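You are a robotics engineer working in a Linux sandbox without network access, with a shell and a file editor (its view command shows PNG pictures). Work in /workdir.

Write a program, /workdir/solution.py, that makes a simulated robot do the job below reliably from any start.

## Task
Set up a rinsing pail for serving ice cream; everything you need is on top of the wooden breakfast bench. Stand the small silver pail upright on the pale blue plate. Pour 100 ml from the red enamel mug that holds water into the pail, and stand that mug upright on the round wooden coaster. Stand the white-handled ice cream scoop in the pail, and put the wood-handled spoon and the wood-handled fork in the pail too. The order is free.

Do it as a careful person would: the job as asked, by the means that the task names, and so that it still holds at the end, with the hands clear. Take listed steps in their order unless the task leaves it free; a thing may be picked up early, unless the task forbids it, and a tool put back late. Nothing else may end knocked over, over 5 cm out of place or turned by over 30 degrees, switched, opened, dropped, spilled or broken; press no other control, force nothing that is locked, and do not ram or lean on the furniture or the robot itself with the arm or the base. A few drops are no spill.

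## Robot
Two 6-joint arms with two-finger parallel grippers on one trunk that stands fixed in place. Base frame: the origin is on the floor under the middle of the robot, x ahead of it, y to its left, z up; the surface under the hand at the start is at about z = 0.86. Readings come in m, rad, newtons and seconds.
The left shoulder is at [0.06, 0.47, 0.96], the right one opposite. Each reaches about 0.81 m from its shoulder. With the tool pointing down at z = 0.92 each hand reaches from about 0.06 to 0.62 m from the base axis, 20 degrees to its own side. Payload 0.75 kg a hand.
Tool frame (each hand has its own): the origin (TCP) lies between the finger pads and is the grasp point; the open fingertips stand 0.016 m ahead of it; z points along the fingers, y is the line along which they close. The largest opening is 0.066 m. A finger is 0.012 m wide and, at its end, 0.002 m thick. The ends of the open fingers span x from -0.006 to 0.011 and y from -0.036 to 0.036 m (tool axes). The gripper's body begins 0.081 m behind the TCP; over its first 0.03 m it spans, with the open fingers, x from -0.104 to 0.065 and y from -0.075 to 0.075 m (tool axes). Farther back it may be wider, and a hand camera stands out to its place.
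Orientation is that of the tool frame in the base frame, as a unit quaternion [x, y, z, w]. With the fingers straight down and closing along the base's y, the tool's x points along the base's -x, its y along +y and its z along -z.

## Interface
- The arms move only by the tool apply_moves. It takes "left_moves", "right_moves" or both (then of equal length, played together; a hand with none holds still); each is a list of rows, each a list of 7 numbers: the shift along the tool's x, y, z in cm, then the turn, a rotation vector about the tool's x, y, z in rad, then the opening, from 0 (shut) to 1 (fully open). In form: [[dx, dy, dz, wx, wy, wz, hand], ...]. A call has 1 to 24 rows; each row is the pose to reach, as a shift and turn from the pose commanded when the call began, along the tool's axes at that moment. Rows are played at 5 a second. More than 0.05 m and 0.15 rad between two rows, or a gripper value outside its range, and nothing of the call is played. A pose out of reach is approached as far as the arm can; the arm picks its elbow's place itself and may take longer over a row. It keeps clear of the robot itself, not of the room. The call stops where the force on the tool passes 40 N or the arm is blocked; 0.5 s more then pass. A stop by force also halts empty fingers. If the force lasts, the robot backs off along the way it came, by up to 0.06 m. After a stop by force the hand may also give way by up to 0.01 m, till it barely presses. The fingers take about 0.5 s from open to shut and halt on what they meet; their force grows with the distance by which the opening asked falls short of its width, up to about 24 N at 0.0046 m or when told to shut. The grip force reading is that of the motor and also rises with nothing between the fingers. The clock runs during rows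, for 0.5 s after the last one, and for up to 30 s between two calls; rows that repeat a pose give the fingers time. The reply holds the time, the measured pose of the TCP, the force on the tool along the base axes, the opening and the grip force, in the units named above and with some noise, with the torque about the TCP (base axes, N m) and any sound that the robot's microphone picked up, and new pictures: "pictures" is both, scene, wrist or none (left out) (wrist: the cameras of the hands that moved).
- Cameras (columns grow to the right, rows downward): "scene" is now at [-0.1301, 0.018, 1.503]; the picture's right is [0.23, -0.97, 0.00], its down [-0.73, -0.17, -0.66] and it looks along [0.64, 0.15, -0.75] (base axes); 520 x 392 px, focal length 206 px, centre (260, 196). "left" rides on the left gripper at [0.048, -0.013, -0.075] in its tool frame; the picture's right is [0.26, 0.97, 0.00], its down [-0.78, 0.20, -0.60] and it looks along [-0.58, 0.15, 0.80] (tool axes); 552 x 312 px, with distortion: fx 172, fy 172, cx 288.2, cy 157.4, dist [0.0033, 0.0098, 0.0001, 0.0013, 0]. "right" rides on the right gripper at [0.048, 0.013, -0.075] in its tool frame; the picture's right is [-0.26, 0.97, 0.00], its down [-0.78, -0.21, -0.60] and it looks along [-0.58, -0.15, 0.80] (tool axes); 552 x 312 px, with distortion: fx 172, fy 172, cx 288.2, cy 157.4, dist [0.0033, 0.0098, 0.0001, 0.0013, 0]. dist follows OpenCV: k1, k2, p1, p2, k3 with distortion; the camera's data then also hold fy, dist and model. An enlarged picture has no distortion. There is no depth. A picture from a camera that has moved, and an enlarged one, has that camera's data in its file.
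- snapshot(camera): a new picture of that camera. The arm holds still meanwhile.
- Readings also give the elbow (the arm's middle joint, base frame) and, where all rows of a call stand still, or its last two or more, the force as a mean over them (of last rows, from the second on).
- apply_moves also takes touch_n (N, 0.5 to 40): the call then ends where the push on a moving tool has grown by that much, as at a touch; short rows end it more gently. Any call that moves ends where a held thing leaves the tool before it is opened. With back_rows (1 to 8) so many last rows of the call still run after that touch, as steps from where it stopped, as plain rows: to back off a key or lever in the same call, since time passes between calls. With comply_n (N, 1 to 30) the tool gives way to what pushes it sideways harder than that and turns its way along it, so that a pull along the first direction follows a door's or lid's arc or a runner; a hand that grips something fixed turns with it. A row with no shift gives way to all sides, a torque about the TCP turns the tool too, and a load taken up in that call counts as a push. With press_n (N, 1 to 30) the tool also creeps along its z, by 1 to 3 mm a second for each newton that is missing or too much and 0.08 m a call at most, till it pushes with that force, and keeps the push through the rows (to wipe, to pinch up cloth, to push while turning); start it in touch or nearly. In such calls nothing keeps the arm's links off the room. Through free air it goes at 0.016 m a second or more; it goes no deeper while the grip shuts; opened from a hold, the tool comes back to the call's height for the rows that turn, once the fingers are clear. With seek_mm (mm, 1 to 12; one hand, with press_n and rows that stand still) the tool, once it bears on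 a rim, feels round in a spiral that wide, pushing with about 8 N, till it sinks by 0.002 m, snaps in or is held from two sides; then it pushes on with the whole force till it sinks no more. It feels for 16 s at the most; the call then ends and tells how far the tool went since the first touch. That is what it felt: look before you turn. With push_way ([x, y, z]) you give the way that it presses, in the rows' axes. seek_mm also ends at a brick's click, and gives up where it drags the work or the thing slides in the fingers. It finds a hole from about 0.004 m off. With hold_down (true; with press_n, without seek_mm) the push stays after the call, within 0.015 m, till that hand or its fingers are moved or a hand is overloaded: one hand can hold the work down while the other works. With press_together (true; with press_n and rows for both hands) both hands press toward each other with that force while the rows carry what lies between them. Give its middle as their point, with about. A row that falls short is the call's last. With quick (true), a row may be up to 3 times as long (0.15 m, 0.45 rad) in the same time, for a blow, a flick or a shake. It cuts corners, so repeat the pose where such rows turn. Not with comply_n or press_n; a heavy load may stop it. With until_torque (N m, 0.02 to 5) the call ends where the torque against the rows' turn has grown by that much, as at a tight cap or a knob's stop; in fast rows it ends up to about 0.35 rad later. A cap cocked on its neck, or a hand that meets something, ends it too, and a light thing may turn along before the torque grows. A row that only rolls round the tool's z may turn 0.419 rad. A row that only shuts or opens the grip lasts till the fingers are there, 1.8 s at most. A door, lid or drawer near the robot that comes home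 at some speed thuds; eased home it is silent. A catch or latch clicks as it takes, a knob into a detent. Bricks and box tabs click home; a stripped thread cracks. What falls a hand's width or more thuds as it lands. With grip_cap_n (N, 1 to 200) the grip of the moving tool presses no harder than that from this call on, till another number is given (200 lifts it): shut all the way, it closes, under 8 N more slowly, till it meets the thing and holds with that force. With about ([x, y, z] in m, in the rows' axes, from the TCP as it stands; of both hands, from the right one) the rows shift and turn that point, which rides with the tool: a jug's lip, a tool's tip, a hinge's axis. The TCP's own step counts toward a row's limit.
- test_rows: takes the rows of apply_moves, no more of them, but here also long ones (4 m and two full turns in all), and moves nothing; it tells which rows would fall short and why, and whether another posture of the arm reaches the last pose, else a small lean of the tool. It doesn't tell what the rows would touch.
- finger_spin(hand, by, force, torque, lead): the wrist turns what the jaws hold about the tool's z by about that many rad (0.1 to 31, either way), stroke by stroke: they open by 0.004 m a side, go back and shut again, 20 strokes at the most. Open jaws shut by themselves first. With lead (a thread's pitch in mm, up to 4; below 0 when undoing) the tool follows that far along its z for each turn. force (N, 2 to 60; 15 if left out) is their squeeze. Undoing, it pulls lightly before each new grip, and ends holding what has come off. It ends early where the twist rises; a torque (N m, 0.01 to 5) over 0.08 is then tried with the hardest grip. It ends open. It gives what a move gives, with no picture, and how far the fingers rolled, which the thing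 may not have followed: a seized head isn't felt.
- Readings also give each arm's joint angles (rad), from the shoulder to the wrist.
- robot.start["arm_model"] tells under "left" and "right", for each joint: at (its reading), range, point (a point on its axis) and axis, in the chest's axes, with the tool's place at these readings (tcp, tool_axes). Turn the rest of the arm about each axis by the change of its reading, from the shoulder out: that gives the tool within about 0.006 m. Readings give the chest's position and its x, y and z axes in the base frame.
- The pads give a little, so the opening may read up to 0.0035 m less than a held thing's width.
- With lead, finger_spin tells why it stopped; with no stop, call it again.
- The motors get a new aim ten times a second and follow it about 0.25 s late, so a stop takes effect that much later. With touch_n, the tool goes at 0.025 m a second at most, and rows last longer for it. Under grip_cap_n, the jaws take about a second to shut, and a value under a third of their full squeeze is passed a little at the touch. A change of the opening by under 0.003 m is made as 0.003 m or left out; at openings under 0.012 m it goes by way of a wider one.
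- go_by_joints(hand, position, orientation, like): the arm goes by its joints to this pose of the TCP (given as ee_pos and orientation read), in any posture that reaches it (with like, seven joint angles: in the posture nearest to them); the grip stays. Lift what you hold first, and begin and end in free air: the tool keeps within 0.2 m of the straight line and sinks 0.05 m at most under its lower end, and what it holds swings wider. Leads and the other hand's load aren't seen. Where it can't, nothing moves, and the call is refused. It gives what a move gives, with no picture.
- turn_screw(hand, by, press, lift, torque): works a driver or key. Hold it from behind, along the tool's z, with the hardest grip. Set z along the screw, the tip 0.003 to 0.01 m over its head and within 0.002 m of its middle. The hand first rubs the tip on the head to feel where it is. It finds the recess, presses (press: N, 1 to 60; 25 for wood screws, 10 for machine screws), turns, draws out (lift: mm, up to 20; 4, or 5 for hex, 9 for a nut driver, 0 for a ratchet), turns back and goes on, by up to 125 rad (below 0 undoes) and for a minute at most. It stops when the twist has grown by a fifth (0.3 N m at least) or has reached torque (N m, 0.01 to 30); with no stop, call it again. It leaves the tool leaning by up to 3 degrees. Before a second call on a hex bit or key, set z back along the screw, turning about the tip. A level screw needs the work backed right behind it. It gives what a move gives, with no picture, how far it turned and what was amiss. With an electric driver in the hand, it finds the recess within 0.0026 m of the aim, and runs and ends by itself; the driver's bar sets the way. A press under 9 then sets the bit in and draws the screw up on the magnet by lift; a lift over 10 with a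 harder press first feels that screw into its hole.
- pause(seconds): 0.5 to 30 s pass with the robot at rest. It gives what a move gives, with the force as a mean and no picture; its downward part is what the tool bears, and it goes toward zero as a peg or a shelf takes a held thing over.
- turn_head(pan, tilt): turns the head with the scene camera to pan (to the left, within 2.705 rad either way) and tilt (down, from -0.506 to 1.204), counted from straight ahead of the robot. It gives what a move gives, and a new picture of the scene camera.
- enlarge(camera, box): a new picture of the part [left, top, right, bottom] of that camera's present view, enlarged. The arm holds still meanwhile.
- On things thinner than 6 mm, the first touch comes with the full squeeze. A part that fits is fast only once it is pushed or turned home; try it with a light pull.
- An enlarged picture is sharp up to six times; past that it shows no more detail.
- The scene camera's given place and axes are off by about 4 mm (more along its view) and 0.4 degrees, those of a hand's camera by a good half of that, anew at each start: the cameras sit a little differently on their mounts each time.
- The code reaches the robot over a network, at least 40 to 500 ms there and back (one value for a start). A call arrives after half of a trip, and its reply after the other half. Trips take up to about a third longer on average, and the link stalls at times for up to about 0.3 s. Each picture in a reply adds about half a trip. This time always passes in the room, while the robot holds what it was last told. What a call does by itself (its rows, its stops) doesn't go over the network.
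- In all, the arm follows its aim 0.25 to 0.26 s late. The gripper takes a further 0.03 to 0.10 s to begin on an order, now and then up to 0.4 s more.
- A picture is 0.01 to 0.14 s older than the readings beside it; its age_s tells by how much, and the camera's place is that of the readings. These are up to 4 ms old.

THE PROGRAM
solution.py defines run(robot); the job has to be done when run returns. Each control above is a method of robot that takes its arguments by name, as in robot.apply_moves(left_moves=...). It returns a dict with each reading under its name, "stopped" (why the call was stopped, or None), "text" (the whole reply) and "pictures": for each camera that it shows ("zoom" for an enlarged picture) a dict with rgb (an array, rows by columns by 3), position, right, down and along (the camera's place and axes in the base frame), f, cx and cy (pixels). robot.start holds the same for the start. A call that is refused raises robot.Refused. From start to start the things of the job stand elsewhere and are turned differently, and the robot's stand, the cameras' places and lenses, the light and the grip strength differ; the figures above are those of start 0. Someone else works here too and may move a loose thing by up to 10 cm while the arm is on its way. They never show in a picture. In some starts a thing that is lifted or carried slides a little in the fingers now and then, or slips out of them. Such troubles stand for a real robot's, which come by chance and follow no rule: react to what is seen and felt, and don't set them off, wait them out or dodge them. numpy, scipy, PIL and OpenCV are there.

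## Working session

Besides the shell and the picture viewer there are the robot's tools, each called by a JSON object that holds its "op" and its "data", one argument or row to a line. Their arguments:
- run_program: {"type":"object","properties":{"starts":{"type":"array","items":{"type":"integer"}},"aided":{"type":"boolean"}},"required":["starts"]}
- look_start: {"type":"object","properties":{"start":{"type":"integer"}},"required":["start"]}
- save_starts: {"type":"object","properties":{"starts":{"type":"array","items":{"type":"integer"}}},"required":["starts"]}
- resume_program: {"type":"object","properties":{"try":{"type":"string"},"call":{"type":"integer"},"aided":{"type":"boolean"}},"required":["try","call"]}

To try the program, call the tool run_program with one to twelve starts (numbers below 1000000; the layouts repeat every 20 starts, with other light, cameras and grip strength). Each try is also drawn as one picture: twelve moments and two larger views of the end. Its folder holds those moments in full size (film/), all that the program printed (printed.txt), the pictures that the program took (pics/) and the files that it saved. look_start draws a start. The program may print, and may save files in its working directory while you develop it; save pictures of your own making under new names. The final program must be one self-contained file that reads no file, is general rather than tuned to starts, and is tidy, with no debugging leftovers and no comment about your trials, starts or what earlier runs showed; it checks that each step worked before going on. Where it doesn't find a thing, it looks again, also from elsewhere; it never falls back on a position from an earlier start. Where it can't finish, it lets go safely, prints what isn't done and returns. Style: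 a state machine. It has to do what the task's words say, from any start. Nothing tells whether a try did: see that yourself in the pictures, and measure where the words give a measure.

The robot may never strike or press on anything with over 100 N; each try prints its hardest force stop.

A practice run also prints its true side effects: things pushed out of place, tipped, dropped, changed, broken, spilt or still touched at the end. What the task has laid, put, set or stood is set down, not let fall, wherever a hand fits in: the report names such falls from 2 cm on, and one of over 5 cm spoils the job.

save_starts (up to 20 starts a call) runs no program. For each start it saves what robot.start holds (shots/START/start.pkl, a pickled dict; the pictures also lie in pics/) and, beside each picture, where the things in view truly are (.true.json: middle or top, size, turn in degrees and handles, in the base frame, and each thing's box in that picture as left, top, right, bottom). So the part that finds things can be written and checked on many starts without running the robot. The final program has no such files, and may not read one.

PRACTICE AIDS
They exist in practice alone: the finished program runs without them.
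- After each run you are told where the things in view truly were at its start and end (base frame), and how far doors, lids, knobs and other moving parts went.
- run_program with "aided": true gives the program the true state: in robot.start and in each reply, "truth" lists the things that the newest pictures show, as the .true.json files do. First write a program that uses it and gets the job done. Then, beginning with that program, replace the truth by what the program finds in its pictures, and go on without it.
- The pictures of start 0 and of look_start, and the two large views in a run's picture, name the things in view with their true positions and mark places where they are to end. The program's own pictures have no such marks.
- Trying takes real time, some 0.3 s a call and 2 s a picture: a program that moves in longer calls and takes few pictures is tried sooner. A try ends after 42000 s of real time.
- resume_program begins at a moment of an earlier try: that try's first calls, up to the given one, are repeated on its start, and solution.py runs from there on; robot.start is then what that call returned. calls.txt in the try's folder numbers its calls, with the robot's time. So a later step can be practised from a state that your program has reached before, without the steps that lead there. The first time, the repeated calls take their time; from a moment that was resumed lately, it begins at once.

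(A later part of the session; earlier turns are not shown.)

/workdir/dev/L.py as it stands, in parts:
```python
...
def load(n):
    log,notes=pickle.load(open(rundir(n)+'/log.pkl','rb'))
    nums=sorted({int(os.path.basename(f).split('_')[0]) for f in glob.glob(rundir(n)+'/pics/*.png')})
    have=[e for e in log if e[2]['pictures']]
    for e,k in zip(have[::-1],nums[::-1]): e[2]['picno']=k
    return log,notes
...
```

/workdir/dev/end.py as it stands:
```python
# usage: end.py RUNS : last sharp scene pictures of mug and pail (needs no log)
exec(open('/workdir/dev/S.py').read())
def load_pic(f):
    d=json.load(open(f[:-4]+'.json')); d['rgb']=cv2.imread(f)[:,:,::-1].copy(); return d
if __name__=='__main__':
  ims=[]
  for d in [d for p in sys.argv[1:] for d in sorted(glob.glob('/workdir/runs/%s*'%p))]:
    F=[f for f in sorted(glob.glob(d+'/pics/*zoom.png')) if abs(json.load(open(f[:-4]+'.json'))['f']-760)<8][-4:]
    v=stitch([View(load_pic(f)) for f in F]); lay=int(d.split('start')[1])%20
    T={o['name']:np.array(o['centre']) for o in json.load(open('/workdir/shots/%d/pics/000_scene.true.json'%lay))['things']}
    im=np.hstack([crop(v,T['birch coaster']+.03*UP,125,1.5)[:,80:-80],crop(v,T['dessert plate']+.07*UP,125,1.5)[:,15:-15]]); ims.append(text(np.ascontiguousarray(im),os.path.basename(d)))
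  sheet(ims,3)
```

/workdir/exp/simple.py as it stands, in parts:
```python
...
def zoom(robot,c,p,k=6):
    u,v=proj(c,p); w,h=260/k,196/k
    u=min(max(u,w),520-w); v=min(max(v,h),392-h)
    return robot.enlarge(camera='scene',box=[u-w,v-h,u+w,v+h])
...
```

{"op": "run_program", "data": {
  "starts": [2060,2061,2062,2063,2064,2065,2066,2067,2068,2069]
}}

```text
start 2060: the program ran to its end; ended at 491 s after 254 calls; force stops 0; side effects: none; picture: runs/053_start2060/film.png
truly, at the start (base frame, m): ice pail middle [0.43, -0.03, 0.91], turned 90.0 degrees; dessert plate middle [0.39, 0.15, 0.866], turned 90.0 degrees; enamel camping mug middle [0.422, 0.351, 0.897], turned 81.0 degrees; birch coaster middle [0.424, 0.48, 0.864], turned 97.0 degrees; ice cream scoop middle [0.29, 0.451, 0.873], turned -113.0 degrees; wood-handled spoon middle [0.294, -0.073, 0.864], turned 62.0 degrees; wood-handled fork middle [0.33, -0.209, 0.864], turned 77.0 degrees; enamel water jug middle [0.573, -0.43, 0.945], turned -150.0 degrees; halved orange middle [0.558, 0.205, 0.892], turned 170.0 degrees; halved orange middle [0.558, 0.295, 0.892], turned -150.0 degrees; batter jug middle [0.583, -0.668, 0.92], turned -110.0 degrees; stoneware mug middle [0.561, 0.025, 0.905], turned -120.0 degrees; small cutting board middle [0.6, 0.25, 0.867], turned 90.0 degrees; walnut middle [0.538, 0.432, 0.881], turned 130.0 degrees; ground coffee jar middle [0.57, -0.23, 0.903], turned -90.0 degrees; walnut middle [0.568, 0.416, 0.881], turned -20.0 degrees
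truly, at the end (base frame, m): ice pail middle [0.391, 0.145, 0.923], turned 72.0 degrees; dessert plate middle [0.39, 0.15, 0.866], turned 90.0 degrees; enamel camping mug middle [0.407, 0.475, 0.906], turned -165.0 degrees; birch coaster middle [0.424, 0.48, 0.864], turned 97.0 degrees; ice cream scoop middle [0.407, 0.166, 0.948], turned -97.0 degrees; wood-handled spoon middle [0.384, 0.131, 0.951], turned 106.0 degrees; wood-handled fork middle [0.391, 0.12, 0.945], turned 16.0 degrees
truly, parts that move: breakfast bench third top drawer slides from 0 (shut) to 710 (open) mm: 0 at the start, 0 to 0 on the way, 0 at the end; coffee mill crank turns from 0 (shut) to 360 (open) degrees: 0 at the start, 0 to 0 on the way, 0 at the end
Setback in approach: the fork has been moved
The rinsing pail is set up, with about 99 ml of water.

start 2061: the program ran to its end; ended at 523 s after 279 calls; force stops 0; side effects: none; picture: runs/053_start2061/film.png
truly, at the start (base frame, m): ice pail middle [0.43, -0.03, 0.91], turned 90.0 degrees; dessert plate middle [0.39, 0.15, 0.866], turned 90.0 degrees; enamel camping mug middle [0.432, 0.324, 0.897], turned 81.0 degrees; birch coaster middle [0.406, 0.467, 0.864], turned 92.0 degrees; ice cream scoop middle [0.277, 0.41, 0.873], turned 85.0 degrees; wood-handled spoon middle [0.305, -0.223, 0.864], turned -106.0 degrees; wood-handled fork middle [0.336, -0.095, 0.864], turned 90.0 degrees; enamel water jug middle [0.573, -0.43, 0.945], turned -150.0 degrees; halved orange middle [0.558, 0.205, 0.892], turned 170.0 degrees; halved orange middle [0.558, 0.295, 0.892], turned -150.0 degrees; stoneware mug middle [0.561, 0.025, 0.905], turned -120.0 degrees; batter jug middle [0.583, -0.668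, 0.92], turned -110.0 degrees; small cutting board middle [0.6, 0.25, 0.867], turned 90.0 degrees; ground coffee jar middle [0.57, -0.23, 0.903], turned -90.0 degrees
truly, at the end (base frame, m): ice pail middle [0.388, 0.151, 0.923], turned 121.0 degrees; dessert plate middle [0.39, 0.15, 0.866], turned 90.0 degrees; enamel camping mug middle [0.387, 0.462, 0.906], turned -164.0 degrees; birch coaster middle [0.406, 0.467, 0.864], turned 92.0 degrees; ice cream scoop middle [0.393, 0.168, 0.948], turned -101.0 degrees; wood-handled fork middle [0.376, 0.125, 0.949], turned 38.0 degrees
truly, parts that move: breakfast bench third top drawer slides from 0 (shut) to 710 (open) mm: 0 at the start, 0 to 0 on the way, 0 at the end; coffee mill crank turns from 0 (shut) to 360 (open) degrees: 0 at the start, 0 to 0 on the way, 0 at the end; coffee brewer switch turns from 0 (shut) to 50 (open) degrees: -0 at the start, -0 to -0 on the way, -0 at the end
Setback in approach: the fork has been moved
The rinsing pail is set up, with about 99 ml of water.

start 2062: the program ran to its end; ended at 529 s after 243 calls; force stops 0; side effects: none; picture: runs/053_start2062/film.png
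truly, at the start (base frame, m): ice pail middle [0.43, 0.02, 0.91], turned 90.0 degrees; dessert plate middle [0.39, 0.2, 0.866], turned 90.0 degrees; enamel camping mug middle [0.4, 0.394, 0.897], turned 102.0 degrees; birch coaster middle [0.368, 0.621, 0.864], turned 27.0 degrees; ice cream scoop middle [0.271, 0.45, 0.873], turned 95.0 degrees; wood-handled spoon middle [0.322, -0.143, 0.864], turned 83.0 degrees; wood-handled fork middle [0.336, -0.045, 0.864], turned 90.0 degrees; enamel water jug middle [0.573, -0.38, 0.945], turned -150.0 degrees; batter jug middle [0.583, -0.618, 0.92], turned -110.0 degrees; halved orange middle [0.558, 0.345, 0.892], turned -150.0 degrees; halved orange middle [0.558, 0.255, 0.892], turned 170.0 degrees; walnut middle [0.538, 0.482, 0.881], turned 130.0 degrees
truly, at the end (base frame, m): ice pail middle [0.381, 0.194, 0.923], turned 68.0 degrees; dessert plate middle [0.39, 0.2, 0.866], turned 90.0 degrees; enamel camping mug middle [0.364, 0.639, 0.906], turned 106.0 degrees; birch coaster middle [0.368, 0.621, 0.864], turned 27.0 degrees; ice cream scoop middle [0.399, 0.214, 0.948], turned -99.0 degrees; wood-handled spoon middle [0.366, 0.178, 0.939], turned -159.0 degrees; wood-handled fork middle [0.388, 0.173, 0.943], turned 31.0 degrees
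truly, parts that move: breakfast bench third top drawer slides from 0 (shut) to 710 (open) mm: 0 at the start, 0 to 0 on the way, 0 at the end; coffee mill crank turns from 0 (shut) to 360 (open) degrees: 0 at the start, 0 to 0 on the way, 0 at the end
The rinsing pail is set up, with about 103 ml of water.

start 2063: the program ran to its end; ended at 594 s after 344 calls; force stops 0; side effects: spilled 19 ml or g; something was spilt; picture: runs/053_start2063/film.png
truly, at the start (base frame, m): ice pail middle [0.43, -0.08, 0.91], turned 90.0 degrees; dessert plate middle [0.39, 0.1, 0.866], turned 90.0 degrees; enamel camping mug middle [0.43, 0.298, 0.897], turned 90.0 degrees; birch coaster middle [0.434, 0.498, 0.864], turned -70.0 degrees; ice cream scoop middle [0.298, 0.314, 0.873], turned 108.0 degrees; wood-handled spoon middle [0.301, -0.308, 0.864], turned 154.0 degrees; wood-handled fork middle [0.336, -0.145, 0.864], turned 90.0 degrees; enamel water jug middle [0.573, -0.48, 0.945], turned -150.0 degrees; halved orange middle [0.558, 0.155, 0.892], turned 170.0 degrees; halved orange middle [0.558, 0.245, 0.892], turned -150.0 degrees; walnut middle [0.538, 0.382, 0.881], turned 130.0 degrees; ground coffee jar middle [0.57, -0.28, 0.903], turned -90.0 degrees; small cutting board middle [0.6, 0.2, 0.867], turned 90.0 degrees; stoneware mug middle [0.561, -0.025, 0.905], turned -120.0 degrees; walnut middle [0.568, 0.366, 0.881], turned -20.0 degrees; halved orange middle [0.643, 0.155, 0.892], turned 90.0 degrees
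truly, at the end (base frame, m): ice pail middle [0.41, 0.113, 0.923], turned 135.0 degrees; dessert plate middle [0.39, 0.1, 0.866], turned 90.0 degrees; enamel camping mug middle [0.412, 0.498, 0.906], turned -180.0 degrees; birch coaster middle [0.434, 0.501, 0.864], turned -69.0 degrees; ice cream scoop middle [0.404, 0.134, 0.946], turned -78.0 degrees; wood-handled spoon middle [0.407, 0.098, 0.937], turned 110.0 degrees; wood-handled fork middle [0.384, 0.103, 0.95], turned -122.0 degrees
truly, parts that move: breakfast bench third top drawer slides from 0 (shut) to 710 (open) mm: 0 at the start, 0 to 0 on the way, 0 at the end
Setback in pour: stopped in row 8 (left hand): the held thing left the tool; the commanded pose is now the measured one
Setback in carry: stopped in row 7 (left hand): the held thing left the tool; the commanded pose is now the measured one
Setback in carry: the fork has met something in the pail
Not done: about 15 ml were spilt.

start 2064: the program ran to its end; ended at 435 s after 249 calls; force stops 0; side effects: none; picture: runs/053_start2064/film.png
truly, at the start (base frame, m): ice pail middle [0.38, 0.02, 0.91], turned 90.0 degrees; dessert plate middle [0.34, 0.2, 0.866], turned 90.0 degrees; enamel camping mug middle [0.368, 0.408, 0.897], turned -64.0 degrees; birch coaster middle [0.361, 0.622, 0.864], turned 75.0 degrees; ice cream scoop middle [0.255, 0.466, 0.873], turned -86.0 degrees; wood-handled spoon middle [0.218, 0.002, 0.864], turned 2.0 degrees; wood-handled fork middle [0.271, -0.147, 0.864], turned -82.0 degrees; enamel water jug middle [0.523, -0.38, 0.945], turned -150.0 degrees; walnut middle [0.488, 0.482, 0.881], turned 130.0 degrees; batter jug middle [0.533, -0.618, 0.92], turned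 -110.0 degrees; halved orange middle [0.508, 0.345, 0.892], turned -150.0 degrees; walnut middle [0.518, 0.466, 0.881], turned -20.0 degrees; walnut middle [0.516, 0.501, 0.881], turned 80.0 degrees; walnut middle [0.549, 0.483, 0.881], turned -170.0 degrees; halved orange middle [0.508, 0.255, 0.892], turned 170.0 degrees; nut dish middle [0.535, 0.51, 0.872], turned 90.0 degrees
truly, at the end (base frame, m): ice pail middle [0.327, 0.199, 0.923], turned 65.0 degrees; dessert plate middle [0.34, 0.2, 0.866], turned 90.0 degrees; enamel camping mug middle [0.364, 0.606, 0.906], turned -76.0 degrees; birch coaster middle [0.361, 0.622, 0.864], turned 75.0 degrees; ice cream scoop middle [0.352, 0.212, 0.948], turned -118.0 degrees; wood-handled spoon middle [0.312, 0.181, 0.938], turned 38.0 degrees; wood-handled fork middle [0.331, 0.177, 0.942], turned -167.0 degrees
truly, parts that move: breakfast bench third top drawer slides from 0 (shut) to 710 (open) mm: 0 at the start, 0 to 0 on the way, 0 at the end; waffle iron switch turns from 0 (shut) to 50 (open) degrees: -0 at the start, -0 to -0 on the way, -0 at the end
The rinsing pail is set up, with about 102 ml of water.

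start 2065: the program ran to its end; ended at 510 s after 271 calls; force stops 0; side effects: none; picture: runs/053_start2065/film.png
truly, at the start (base frame, m): ice pail middle [0.43, -0.03, 0.91], turned 90.0 degrees; dessert plate middle [0.39, 0.15, 0.866], turned 90.0 degrees; enamel camping mug middle [0.446, 0.354, 0.897], turned 88.0 degrees; birch coaster middle [0.42, 0.568, 0.864], turned -40.0 degrees; ice cream scoop middle [0.287, 0.386, 0.873], turned 88.0 degrees; wood-handled spoon middle [0.287, -0.254, 0.864], turned 45.0 degrees; wood-handled fork middle [0.345, -0.147, 0.864], turned -86.0 degrees; enamel water jug middle [0.573, -0.43, 0.945], turned -150.0 degrees; halved orange middle [0.558, 0.205, 0.892], turned 170.0 degrees; halved orange middle [0.558, 0.295, 0.892], turned -150.0 degrees; batter jug middle [0.583, -0.668, 0.92], turned -110.0 degrees; stoneware mug middle [0.561, 0.025, 0.905], turned -120.0 degrees; small cutting board middle [0.6, 0.25, 0.867], turned 90.0 degrees; walnut middle [0.538, 0.432, 0.881], turned 130.0 degrees; ground coffee jar middle [0.57, -0.23, 0.903], turned -90.0 degrees
truly, at the end (base frame, m): ice pail middle [0.39, 0.145, 0.923], turned 73.0 degrees; dessert plate middle [0.39, 0.15, 0.866], turned 90.0 degrees; enamel camping mug middle [0.402, 0.564, 0.906], turned -163.0 degrees; birch coaster middle [0.42, 0.568, 0.864], turned -40.0 degrees; ice cream scoop middle [0.408, 0.166, 0.949], turned -95.0 degrees; wood-handled spoon middle [0.393, 0.134, 0.945], turned 93.0 degrees; wood-handled fork middle [0.405, 0.129, 0.942], turned -140.0 degrees
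truly, parts that move: breakfast bench second top drawer slides from 0 (shut) to 710 (open) mm: 0 at the start, 0 to 0 on the way, 0 at the end; breakfast bench third top drawer slides from 0 (shut) to 710 (open) mm: 0 at the start, 0 to 0 on the way, 0 at the end; coffee mill crank turns from 0 (shut) to 360 (open) degrees: 0 at the start, 0 to 0 on the way, 0 at the end
Setback in take: stopped in row 5 (left hand): the held thing left the tool; the commanded pose is now the measured one
The rinsing pail is set up, with about 98 ml of water.

start 2066: the program ran to its end; ended at 667 s after 287 calls; force stops 0; side effects: none; picture: runs/053_start2066/film.png
truly, at the start (base frame, m): ice pail middle [0.38, -0.03, 0.91], turned 90.0 degrees; dessert plate middle [0.34, 0.15, 0.866], turned 90.0 degrees; enamel camping mug middle [0.38, 0.348, 0.897], turned 90.0 degrees; birch coaster middle [0.366, 0.56, 0.864], turned 135.0 degrees; ice cream scoop middle [0.226, 0.415, 0.873], turned 77.0 degrees; wood-handled spoon middle [0.244, -0.21, 0.864], turned -71.0 degrees; wood-handled fork middle [0.286, -0.095, 0.864], turned 90.0 degrees; enamel water jug middle [0.523, -0.43, 0.945], turned -150.0 degrees; halved orange middle [0.508, 0.295, 0.892], turned -150.0 degrees; halved orange middle [0.508, 0.205, 0.892], turned 170.0 degrees; walnut middle [0.488, 0.432, 0.881], turned 130.0 degrees; walnut middle [0.518, 0.416, 0.881], turned -20.0 degrees; small cutting board middle [0.55, 0.25, 0.867], turned 90.0 degrees; batter jug middle [0.533, -0.668, 0.92], turned -110.0 degrees; walnut middle [0.516, 0.451, 0.881], turned 80.0 degrees; halved orange middle [0.593, 0.295, 0.892], turned 130.0 degrees
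truly, at the end (base frame, m): ice pail middle [0.342, 0.152, 0.923], turned 125.0 degrees; dessert plate middle [0.34, 0.15, 0.866], turned 90.0 degrees; enamel camping mug middle [0.347, 0.555, 0.906], turned -164.0 degrees; birch coaster middle [0.366, 0.56, 0.864], turned 135.0 degrees; ice cream scoop middle [0.367, 0.175, 0.952], turned -90.0 degrees; wood-handled spoon middle [0.326, 0.141, 0.939], turned -169.0 degrees; wood-handled fork middle [0.343, 0.128, 0.942], turned 176.0 degrees
truly, parts that move: coffee mill crank turns from 0 (shut) to 360 (open) degrees: 0 at the start, 0 to 0 on the way, 0 at the end; breakfast bench third top drawer slides from 0 (shut) to 710 (open) mm: 0 at the start, 0 to 0 on the way, 0 at the end; waffle iron lid turns from 0 (shut) to 100 (open) degrees: -0 at the start, -0 to -0 on the way, -0 at the end
Setback in take: stopped in row 5 (left hand): the held thing left the tool; the commanded pose is now the measured one
The rinsing pail is set up, with about 99 ml of water.

start 2067: the program ran to its end; ended at 479 s after 256 calls; force stops 0; side effects: none; picture: runs/053_start2067/film.png
truly, at the start (base frame, m): ice pail middle [0.38, -0.03, 0.91], turned 90.0 degrees; dessert plate middle [0.34, 0.15, 0.866], turned 90.0 degrees; enamel camping mug middle [0.379, 0.352, 0.897], turned -65.0 degrees; birch coaster middle [0.315, 0.54, 0.864], turned 115.0 degrees; ice cream scoop middle [0.26, 0.36, 0.873], turned 90.0 degrees; wood-handled spoon middle [0.236, -0.215, 0.864], turned -139.0 degrees; wood-handled fork middle [0.286, -0.095, 0.864], turned 90.0 degrees; enamel water jug middle [0.523, -0.43, 0.945], turned -150.0 degrees; halved orange middle [0.508, 0.205, 0.892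], turned 170.0 degrees; halved orange middle [0.508, 0.295, 0.892], turned -150.0 degrees; batter jug middle [0.533, -0.668, 0.92], turned -110.0 degrees; stoneware mug middle [0.511, 0.025, 0.905], turned -120.0 degrees; small cutting board middle [0.55, 0.25, 0.867], turned 90.0 degrees; ground coffee jar middle [0.52, -0.23, 0.903], turned -90.0 degrees; walnut middle [0.488, 0.432, 0.881], turned 130.0 degrees; halved orange middle [0.593, 0.205, 0.892], turned 90.0 degrees
truly, at the end (base frame, m): ice pail middle [0.334, 0.148, 0.923], turned 67.0 degrees; dessert plate middle [0.34, 0.15, 0.866], turned 90.0 degrees; enamel camping mug middle [0.331, 0.546, 0.906], turned 16.0 degrees; birch coaster middle [0.315, 0.54, 0.864], turned 115.0 degrees; ice cream scoop middle [0.341, 0.167, 0.949], turned -87.0 degrees; wood-handled spoon middle [0.321, 0.139, 0.945], turned -147.0 degrees; wood-handled fork middle [0.325, 0.125, 0.947], turned 18.0 degrees
truly, parts that move: breakfast bench third top drawer slides from 0 (shut) to 710 (open) mm: 0 at the start, 0 to 0 on the way, 0 at the end; coffee mill crank turns from 0 (shut) to 360 (open) degrees: 0 at the start, 0 to 0 on the way, 0 at the end; waffle iron switch turns from 0 (shut) to 50 (open) degrees: -0 at the start, -0 to -0 on the way, -0 at the end
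Setback in carry: the scoop has swivelled in the fingers
Setback in carry: the spoon has met something in the pail
The rinsing pail is set up, with about 104 ml of water.

start 2068: the program ran to its end; ended at 800 s after 351 calls; force stops 0; side effects: none; picture: runs/053_start2068/film.png
truly, at the start (base frame, m): ice pail middle [0.48, 0.02, 0.91], turned 90.0 degrees; dessert plate middle [0.44, 0.2, 0.866], turned 90.0 degrees; enamel camping mug middle [0.48, 0.398, 0.897], turned 90.0 degrees; birch coaster middle [0.396, 0.575, 0.864], turned 107.0 degrees; ice cream scoop middle [0.36, 0.41, 0.873], turned 90.0 degrees; wood-handled spoon middle [0.343, -0.149, 0.864], turned 122.0 degrees; wood-handled fork middle [0.386, -0.045, 0.864], turned 90.0 degrees; enamel water jug middle [0.623, -0.38, 0.945], turned -150.0 degrees; batter jug middle [0.633, -0.618, 0.92], turned -110.0 degrees; halved orange middle [0.608, 0.255, 0.892], turned 170.0 degrees
truly, at the end (base frame, m): ice pail middle [0.442, 0.2, 0.923], turned 124.0 degrees; dessert plate middle [0.44, 0.2, 0.866], turned 90.0 degrees; enamel camping mug middle [0.394, 0.596, 0.906], turned 84.0 degrees; birch coaster middle [0.396, 0.575, 0.864], turned 107.0 degrees; ice cream scoop middle [0.468, 0.218, 0.95], turned -106.0 degrees; wood-handled spoon middle [0.437, 0.177, 0.938], turned 63.0 degrees; wood-handled fork middle [0.456, 0.183, 0.943], turned 40.0 degrees
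truly, parts that move: breakfast bench third top drawer slides from 0 (shut) to 710 (open) mm: 0 at the start, 0 to 0 on the way, 0 at the end; breakfast bench second top drawer slides from 0 (shut) to 710 (open) mm: 0 at the start, 0 to 0 on the way, 0 at the end; coffee mill crank turns from 0 (shut) to 360 (open) degrees: 0 at the start, 0 to 0 on the way, 0 at the end
Setback in approach: the scoop has been moved
The rinsing pail is set up, with about 102 ml of water.

start 2069: the program ran to its end; ended at 472 s after 239 calls; force stops 0; side effects: none; picture: runs/053_start2069/film.png
truly, at the start (base frame, m): ice pail middle [0.38, 0.02, 0.91], turned 90.0 degrees; dessert plate middle [0.34, 0.2, 0.866], turned 90.0 degrees; enamel camping mug middle [0.35, 0.363, 0.897], turned -176.0 degrees; birch coaster middle [0.38, 0.492, 0.864], turned 90.0 degrees; ice cream scoop middle [0.277, 0.529, 0.873], turned -78.0 degrees; wood-handled spoon middle [0.243, 0.048, 0.864], turned -92.0 degrees; wood-handled fork middle [0.283, -0.111, 0.864], turned 115.0 degrees; enamel water jug middle [0.523, -0.38, 0.945], turned -150.0 degrees; halved orange middle [0.508, 0.345, 0.892], turned -150.0 degrees; halved orange middle [0.508, 0.255, 0.892], turned 170.0 degrees; batter jug middle [0.533, -0.618, 0.92], turned -110.0 degrees; walnut middle [0.488, 0.482, 0.881], turned 130.0 degrees; walnut middle [0.518, 0.466, 0.881], turned -20.0 degrees; small cutting board middle [0.55, 0.3, 0.867], turned 90.0 degrees; walnut middle [0.516, 0.501, 0.881], turned 80.0 degrees; halved orange middle [0.593, 0.345, 0.892], turned 130.0 degrees
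truly, at the end (base frame, m): ice pail middle [0.343, 0.201, 0.923], turned 76.0 degrees; dessert plate middle [0.34, 0.2, 0.866], turned 90.0 degrees; enamel camping mug middle [0.369, 0.504, 0.906], turned 121.0 degrees; birch coaster middle [0.38, 0.492, 0.864], turned 90.0 degrees; ice cream scoop middle [0.36, 0.215, 0.946], turned -120.0 degrees; wood-handled spoon middle [0.317, 0.188, 0.942], turned 41.0 degrees; wood-handled fork middle [0.339, 0.177, 0.946], turned -156.0 degrees
truly, parts that move: breakfast bench third top drawer slides from 0 (shut) to 710 (open) mm: 0 at the start, 0 to 0 on the way, 0 at the end; waffle iron lid turns from 0 (shut) to 100 (open) degrees: -0 at the start, -0 to -0 on the way, -0 at the end
The rinsing pail is set up, with about 102 ml of water.
```

```bash
cd /workdir && OMP_NUM_THREADS=1 python3 dev/end.py 053; cp /tmp/a.png /tmp/end053.png
```

```text
(no output)
```

View /tmp/end053.png

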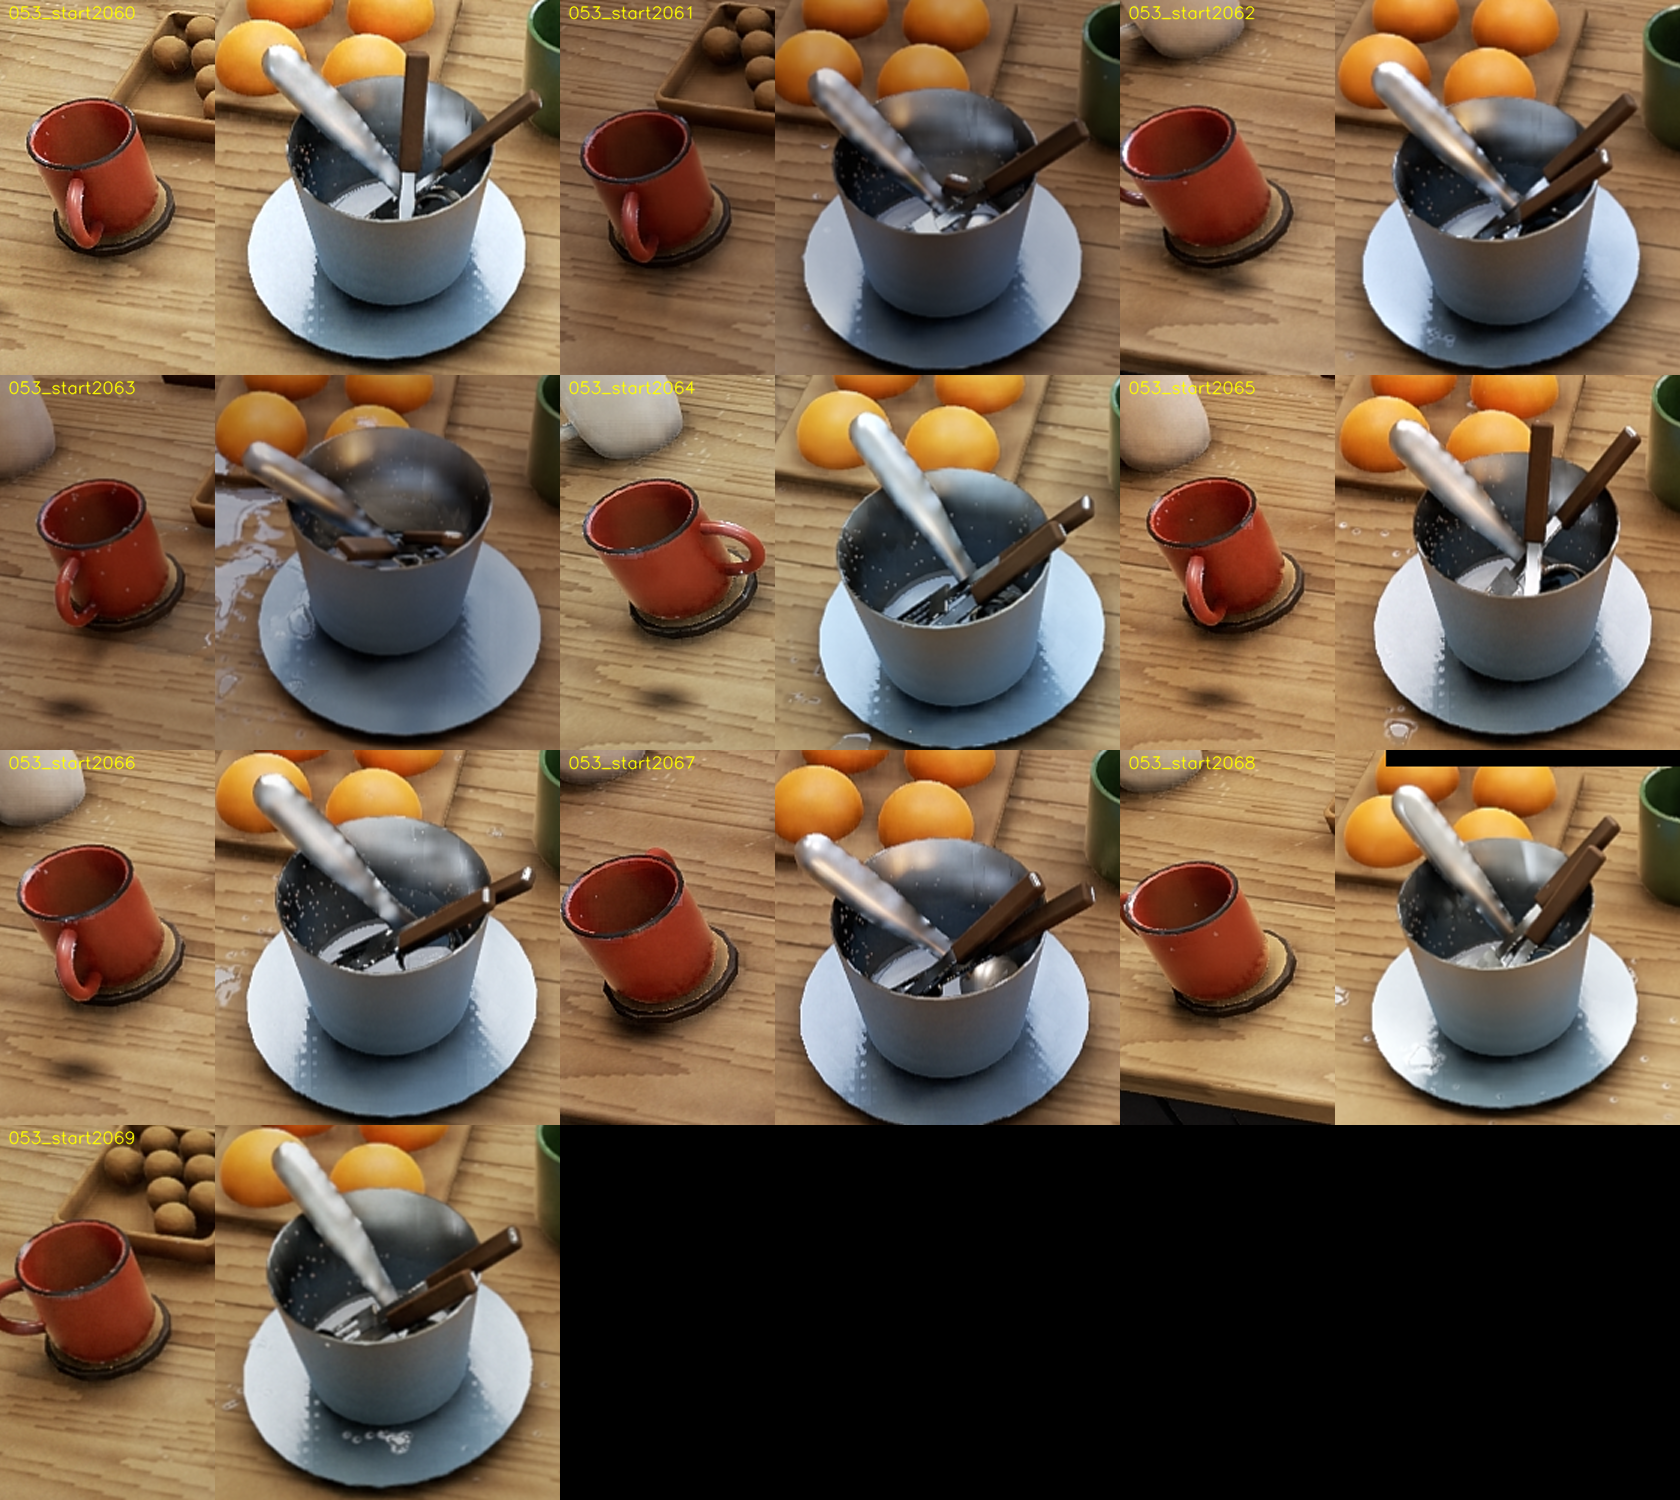

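```bash
cd /workdir && f=$(ls runs/053_start2061/pics/*zoom.png | tail -1); echo $f; cp $f /tmp/b.png; grep -n "" runs/053_start2063/calls.txt | sed -n 80,102p
```

```text
runs/053_start2061/pics/322_zoom.png
80:80 142.2 s enlarge
81:81 142.3 s enlarge
82:82 142.4 s enlarge
83:83 145.3 s enlarge
84:84 149.7 s apply_moves
85:85 153.8 s apply_moves
86:86 154.9 s pause
87:87 155.0 s snapshot
88:88 156.4 s pause
89:89 156.4 s snapshot
90:90 158.0 s apply_moves
91:91 159.0 s pause
92:92 159.1 s snapshot
93:93 161.2 s apply_moves
94:94 162.4 s apply_moves
95:95 163.5 s apply_moves
96:96 165.1 s apply_moves
97:97 166.6 s apply_moves
98:98 169.2 s apply_moves
99:99 170.3 s apply_moves
100:100 171.5 s apply_moves
101:101 173.5 s apply_moves
102:102 177.4 s apply_moves
```

View /tmp/b.png

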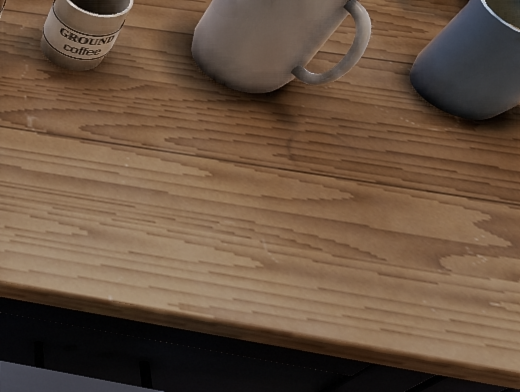

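```bash
cd /workdir && ls runs/053_start2061/pics/*.png | tail -12; python3 - <<'E'
import cv2,glob,numpy as np
F=sorted(glob.glob('/workdir/runs/053_start2061/pics/*zoom.png'))
import json
S=[f for f in F if abs(json.load(open(f[:-4]+'.json'))['f']-760)<8]
out=[]
for f in (S[-7],S[-3]):
    im=cv2.imread(f)[30:250,200:440]; out.append(cv2.resize(np.clip(im*1.5,0,255).astype(np.uint8),None,fx=3,fy=3,interpolation=cv2.INTER_CUBIC))
cv2.imwrite('/tmp/b.png',np.hstack(out))
E
```

```text
runs/053_start2061/pics/282_right.png
runs/053_start2061/pics/286_right.png
runs/053_start2061/pics/295_right.png
runs/053_start2061/pics/305_zoom.png
runs/053_start2061/pics/315_zoom.png
runs/053_start2061/pics/316_zoom.png
runs/053_start2061/pics/317_zoom.png
runs/053_start2061/pics/318_zoom.png
runs/053_start2061/pics/319_zoom.png
runs/053_start2061/pics/320_zoom.png
runs/053_start2061/pics/321_zoom.png
runs/053_start2061/pics/322_zoom.png
```

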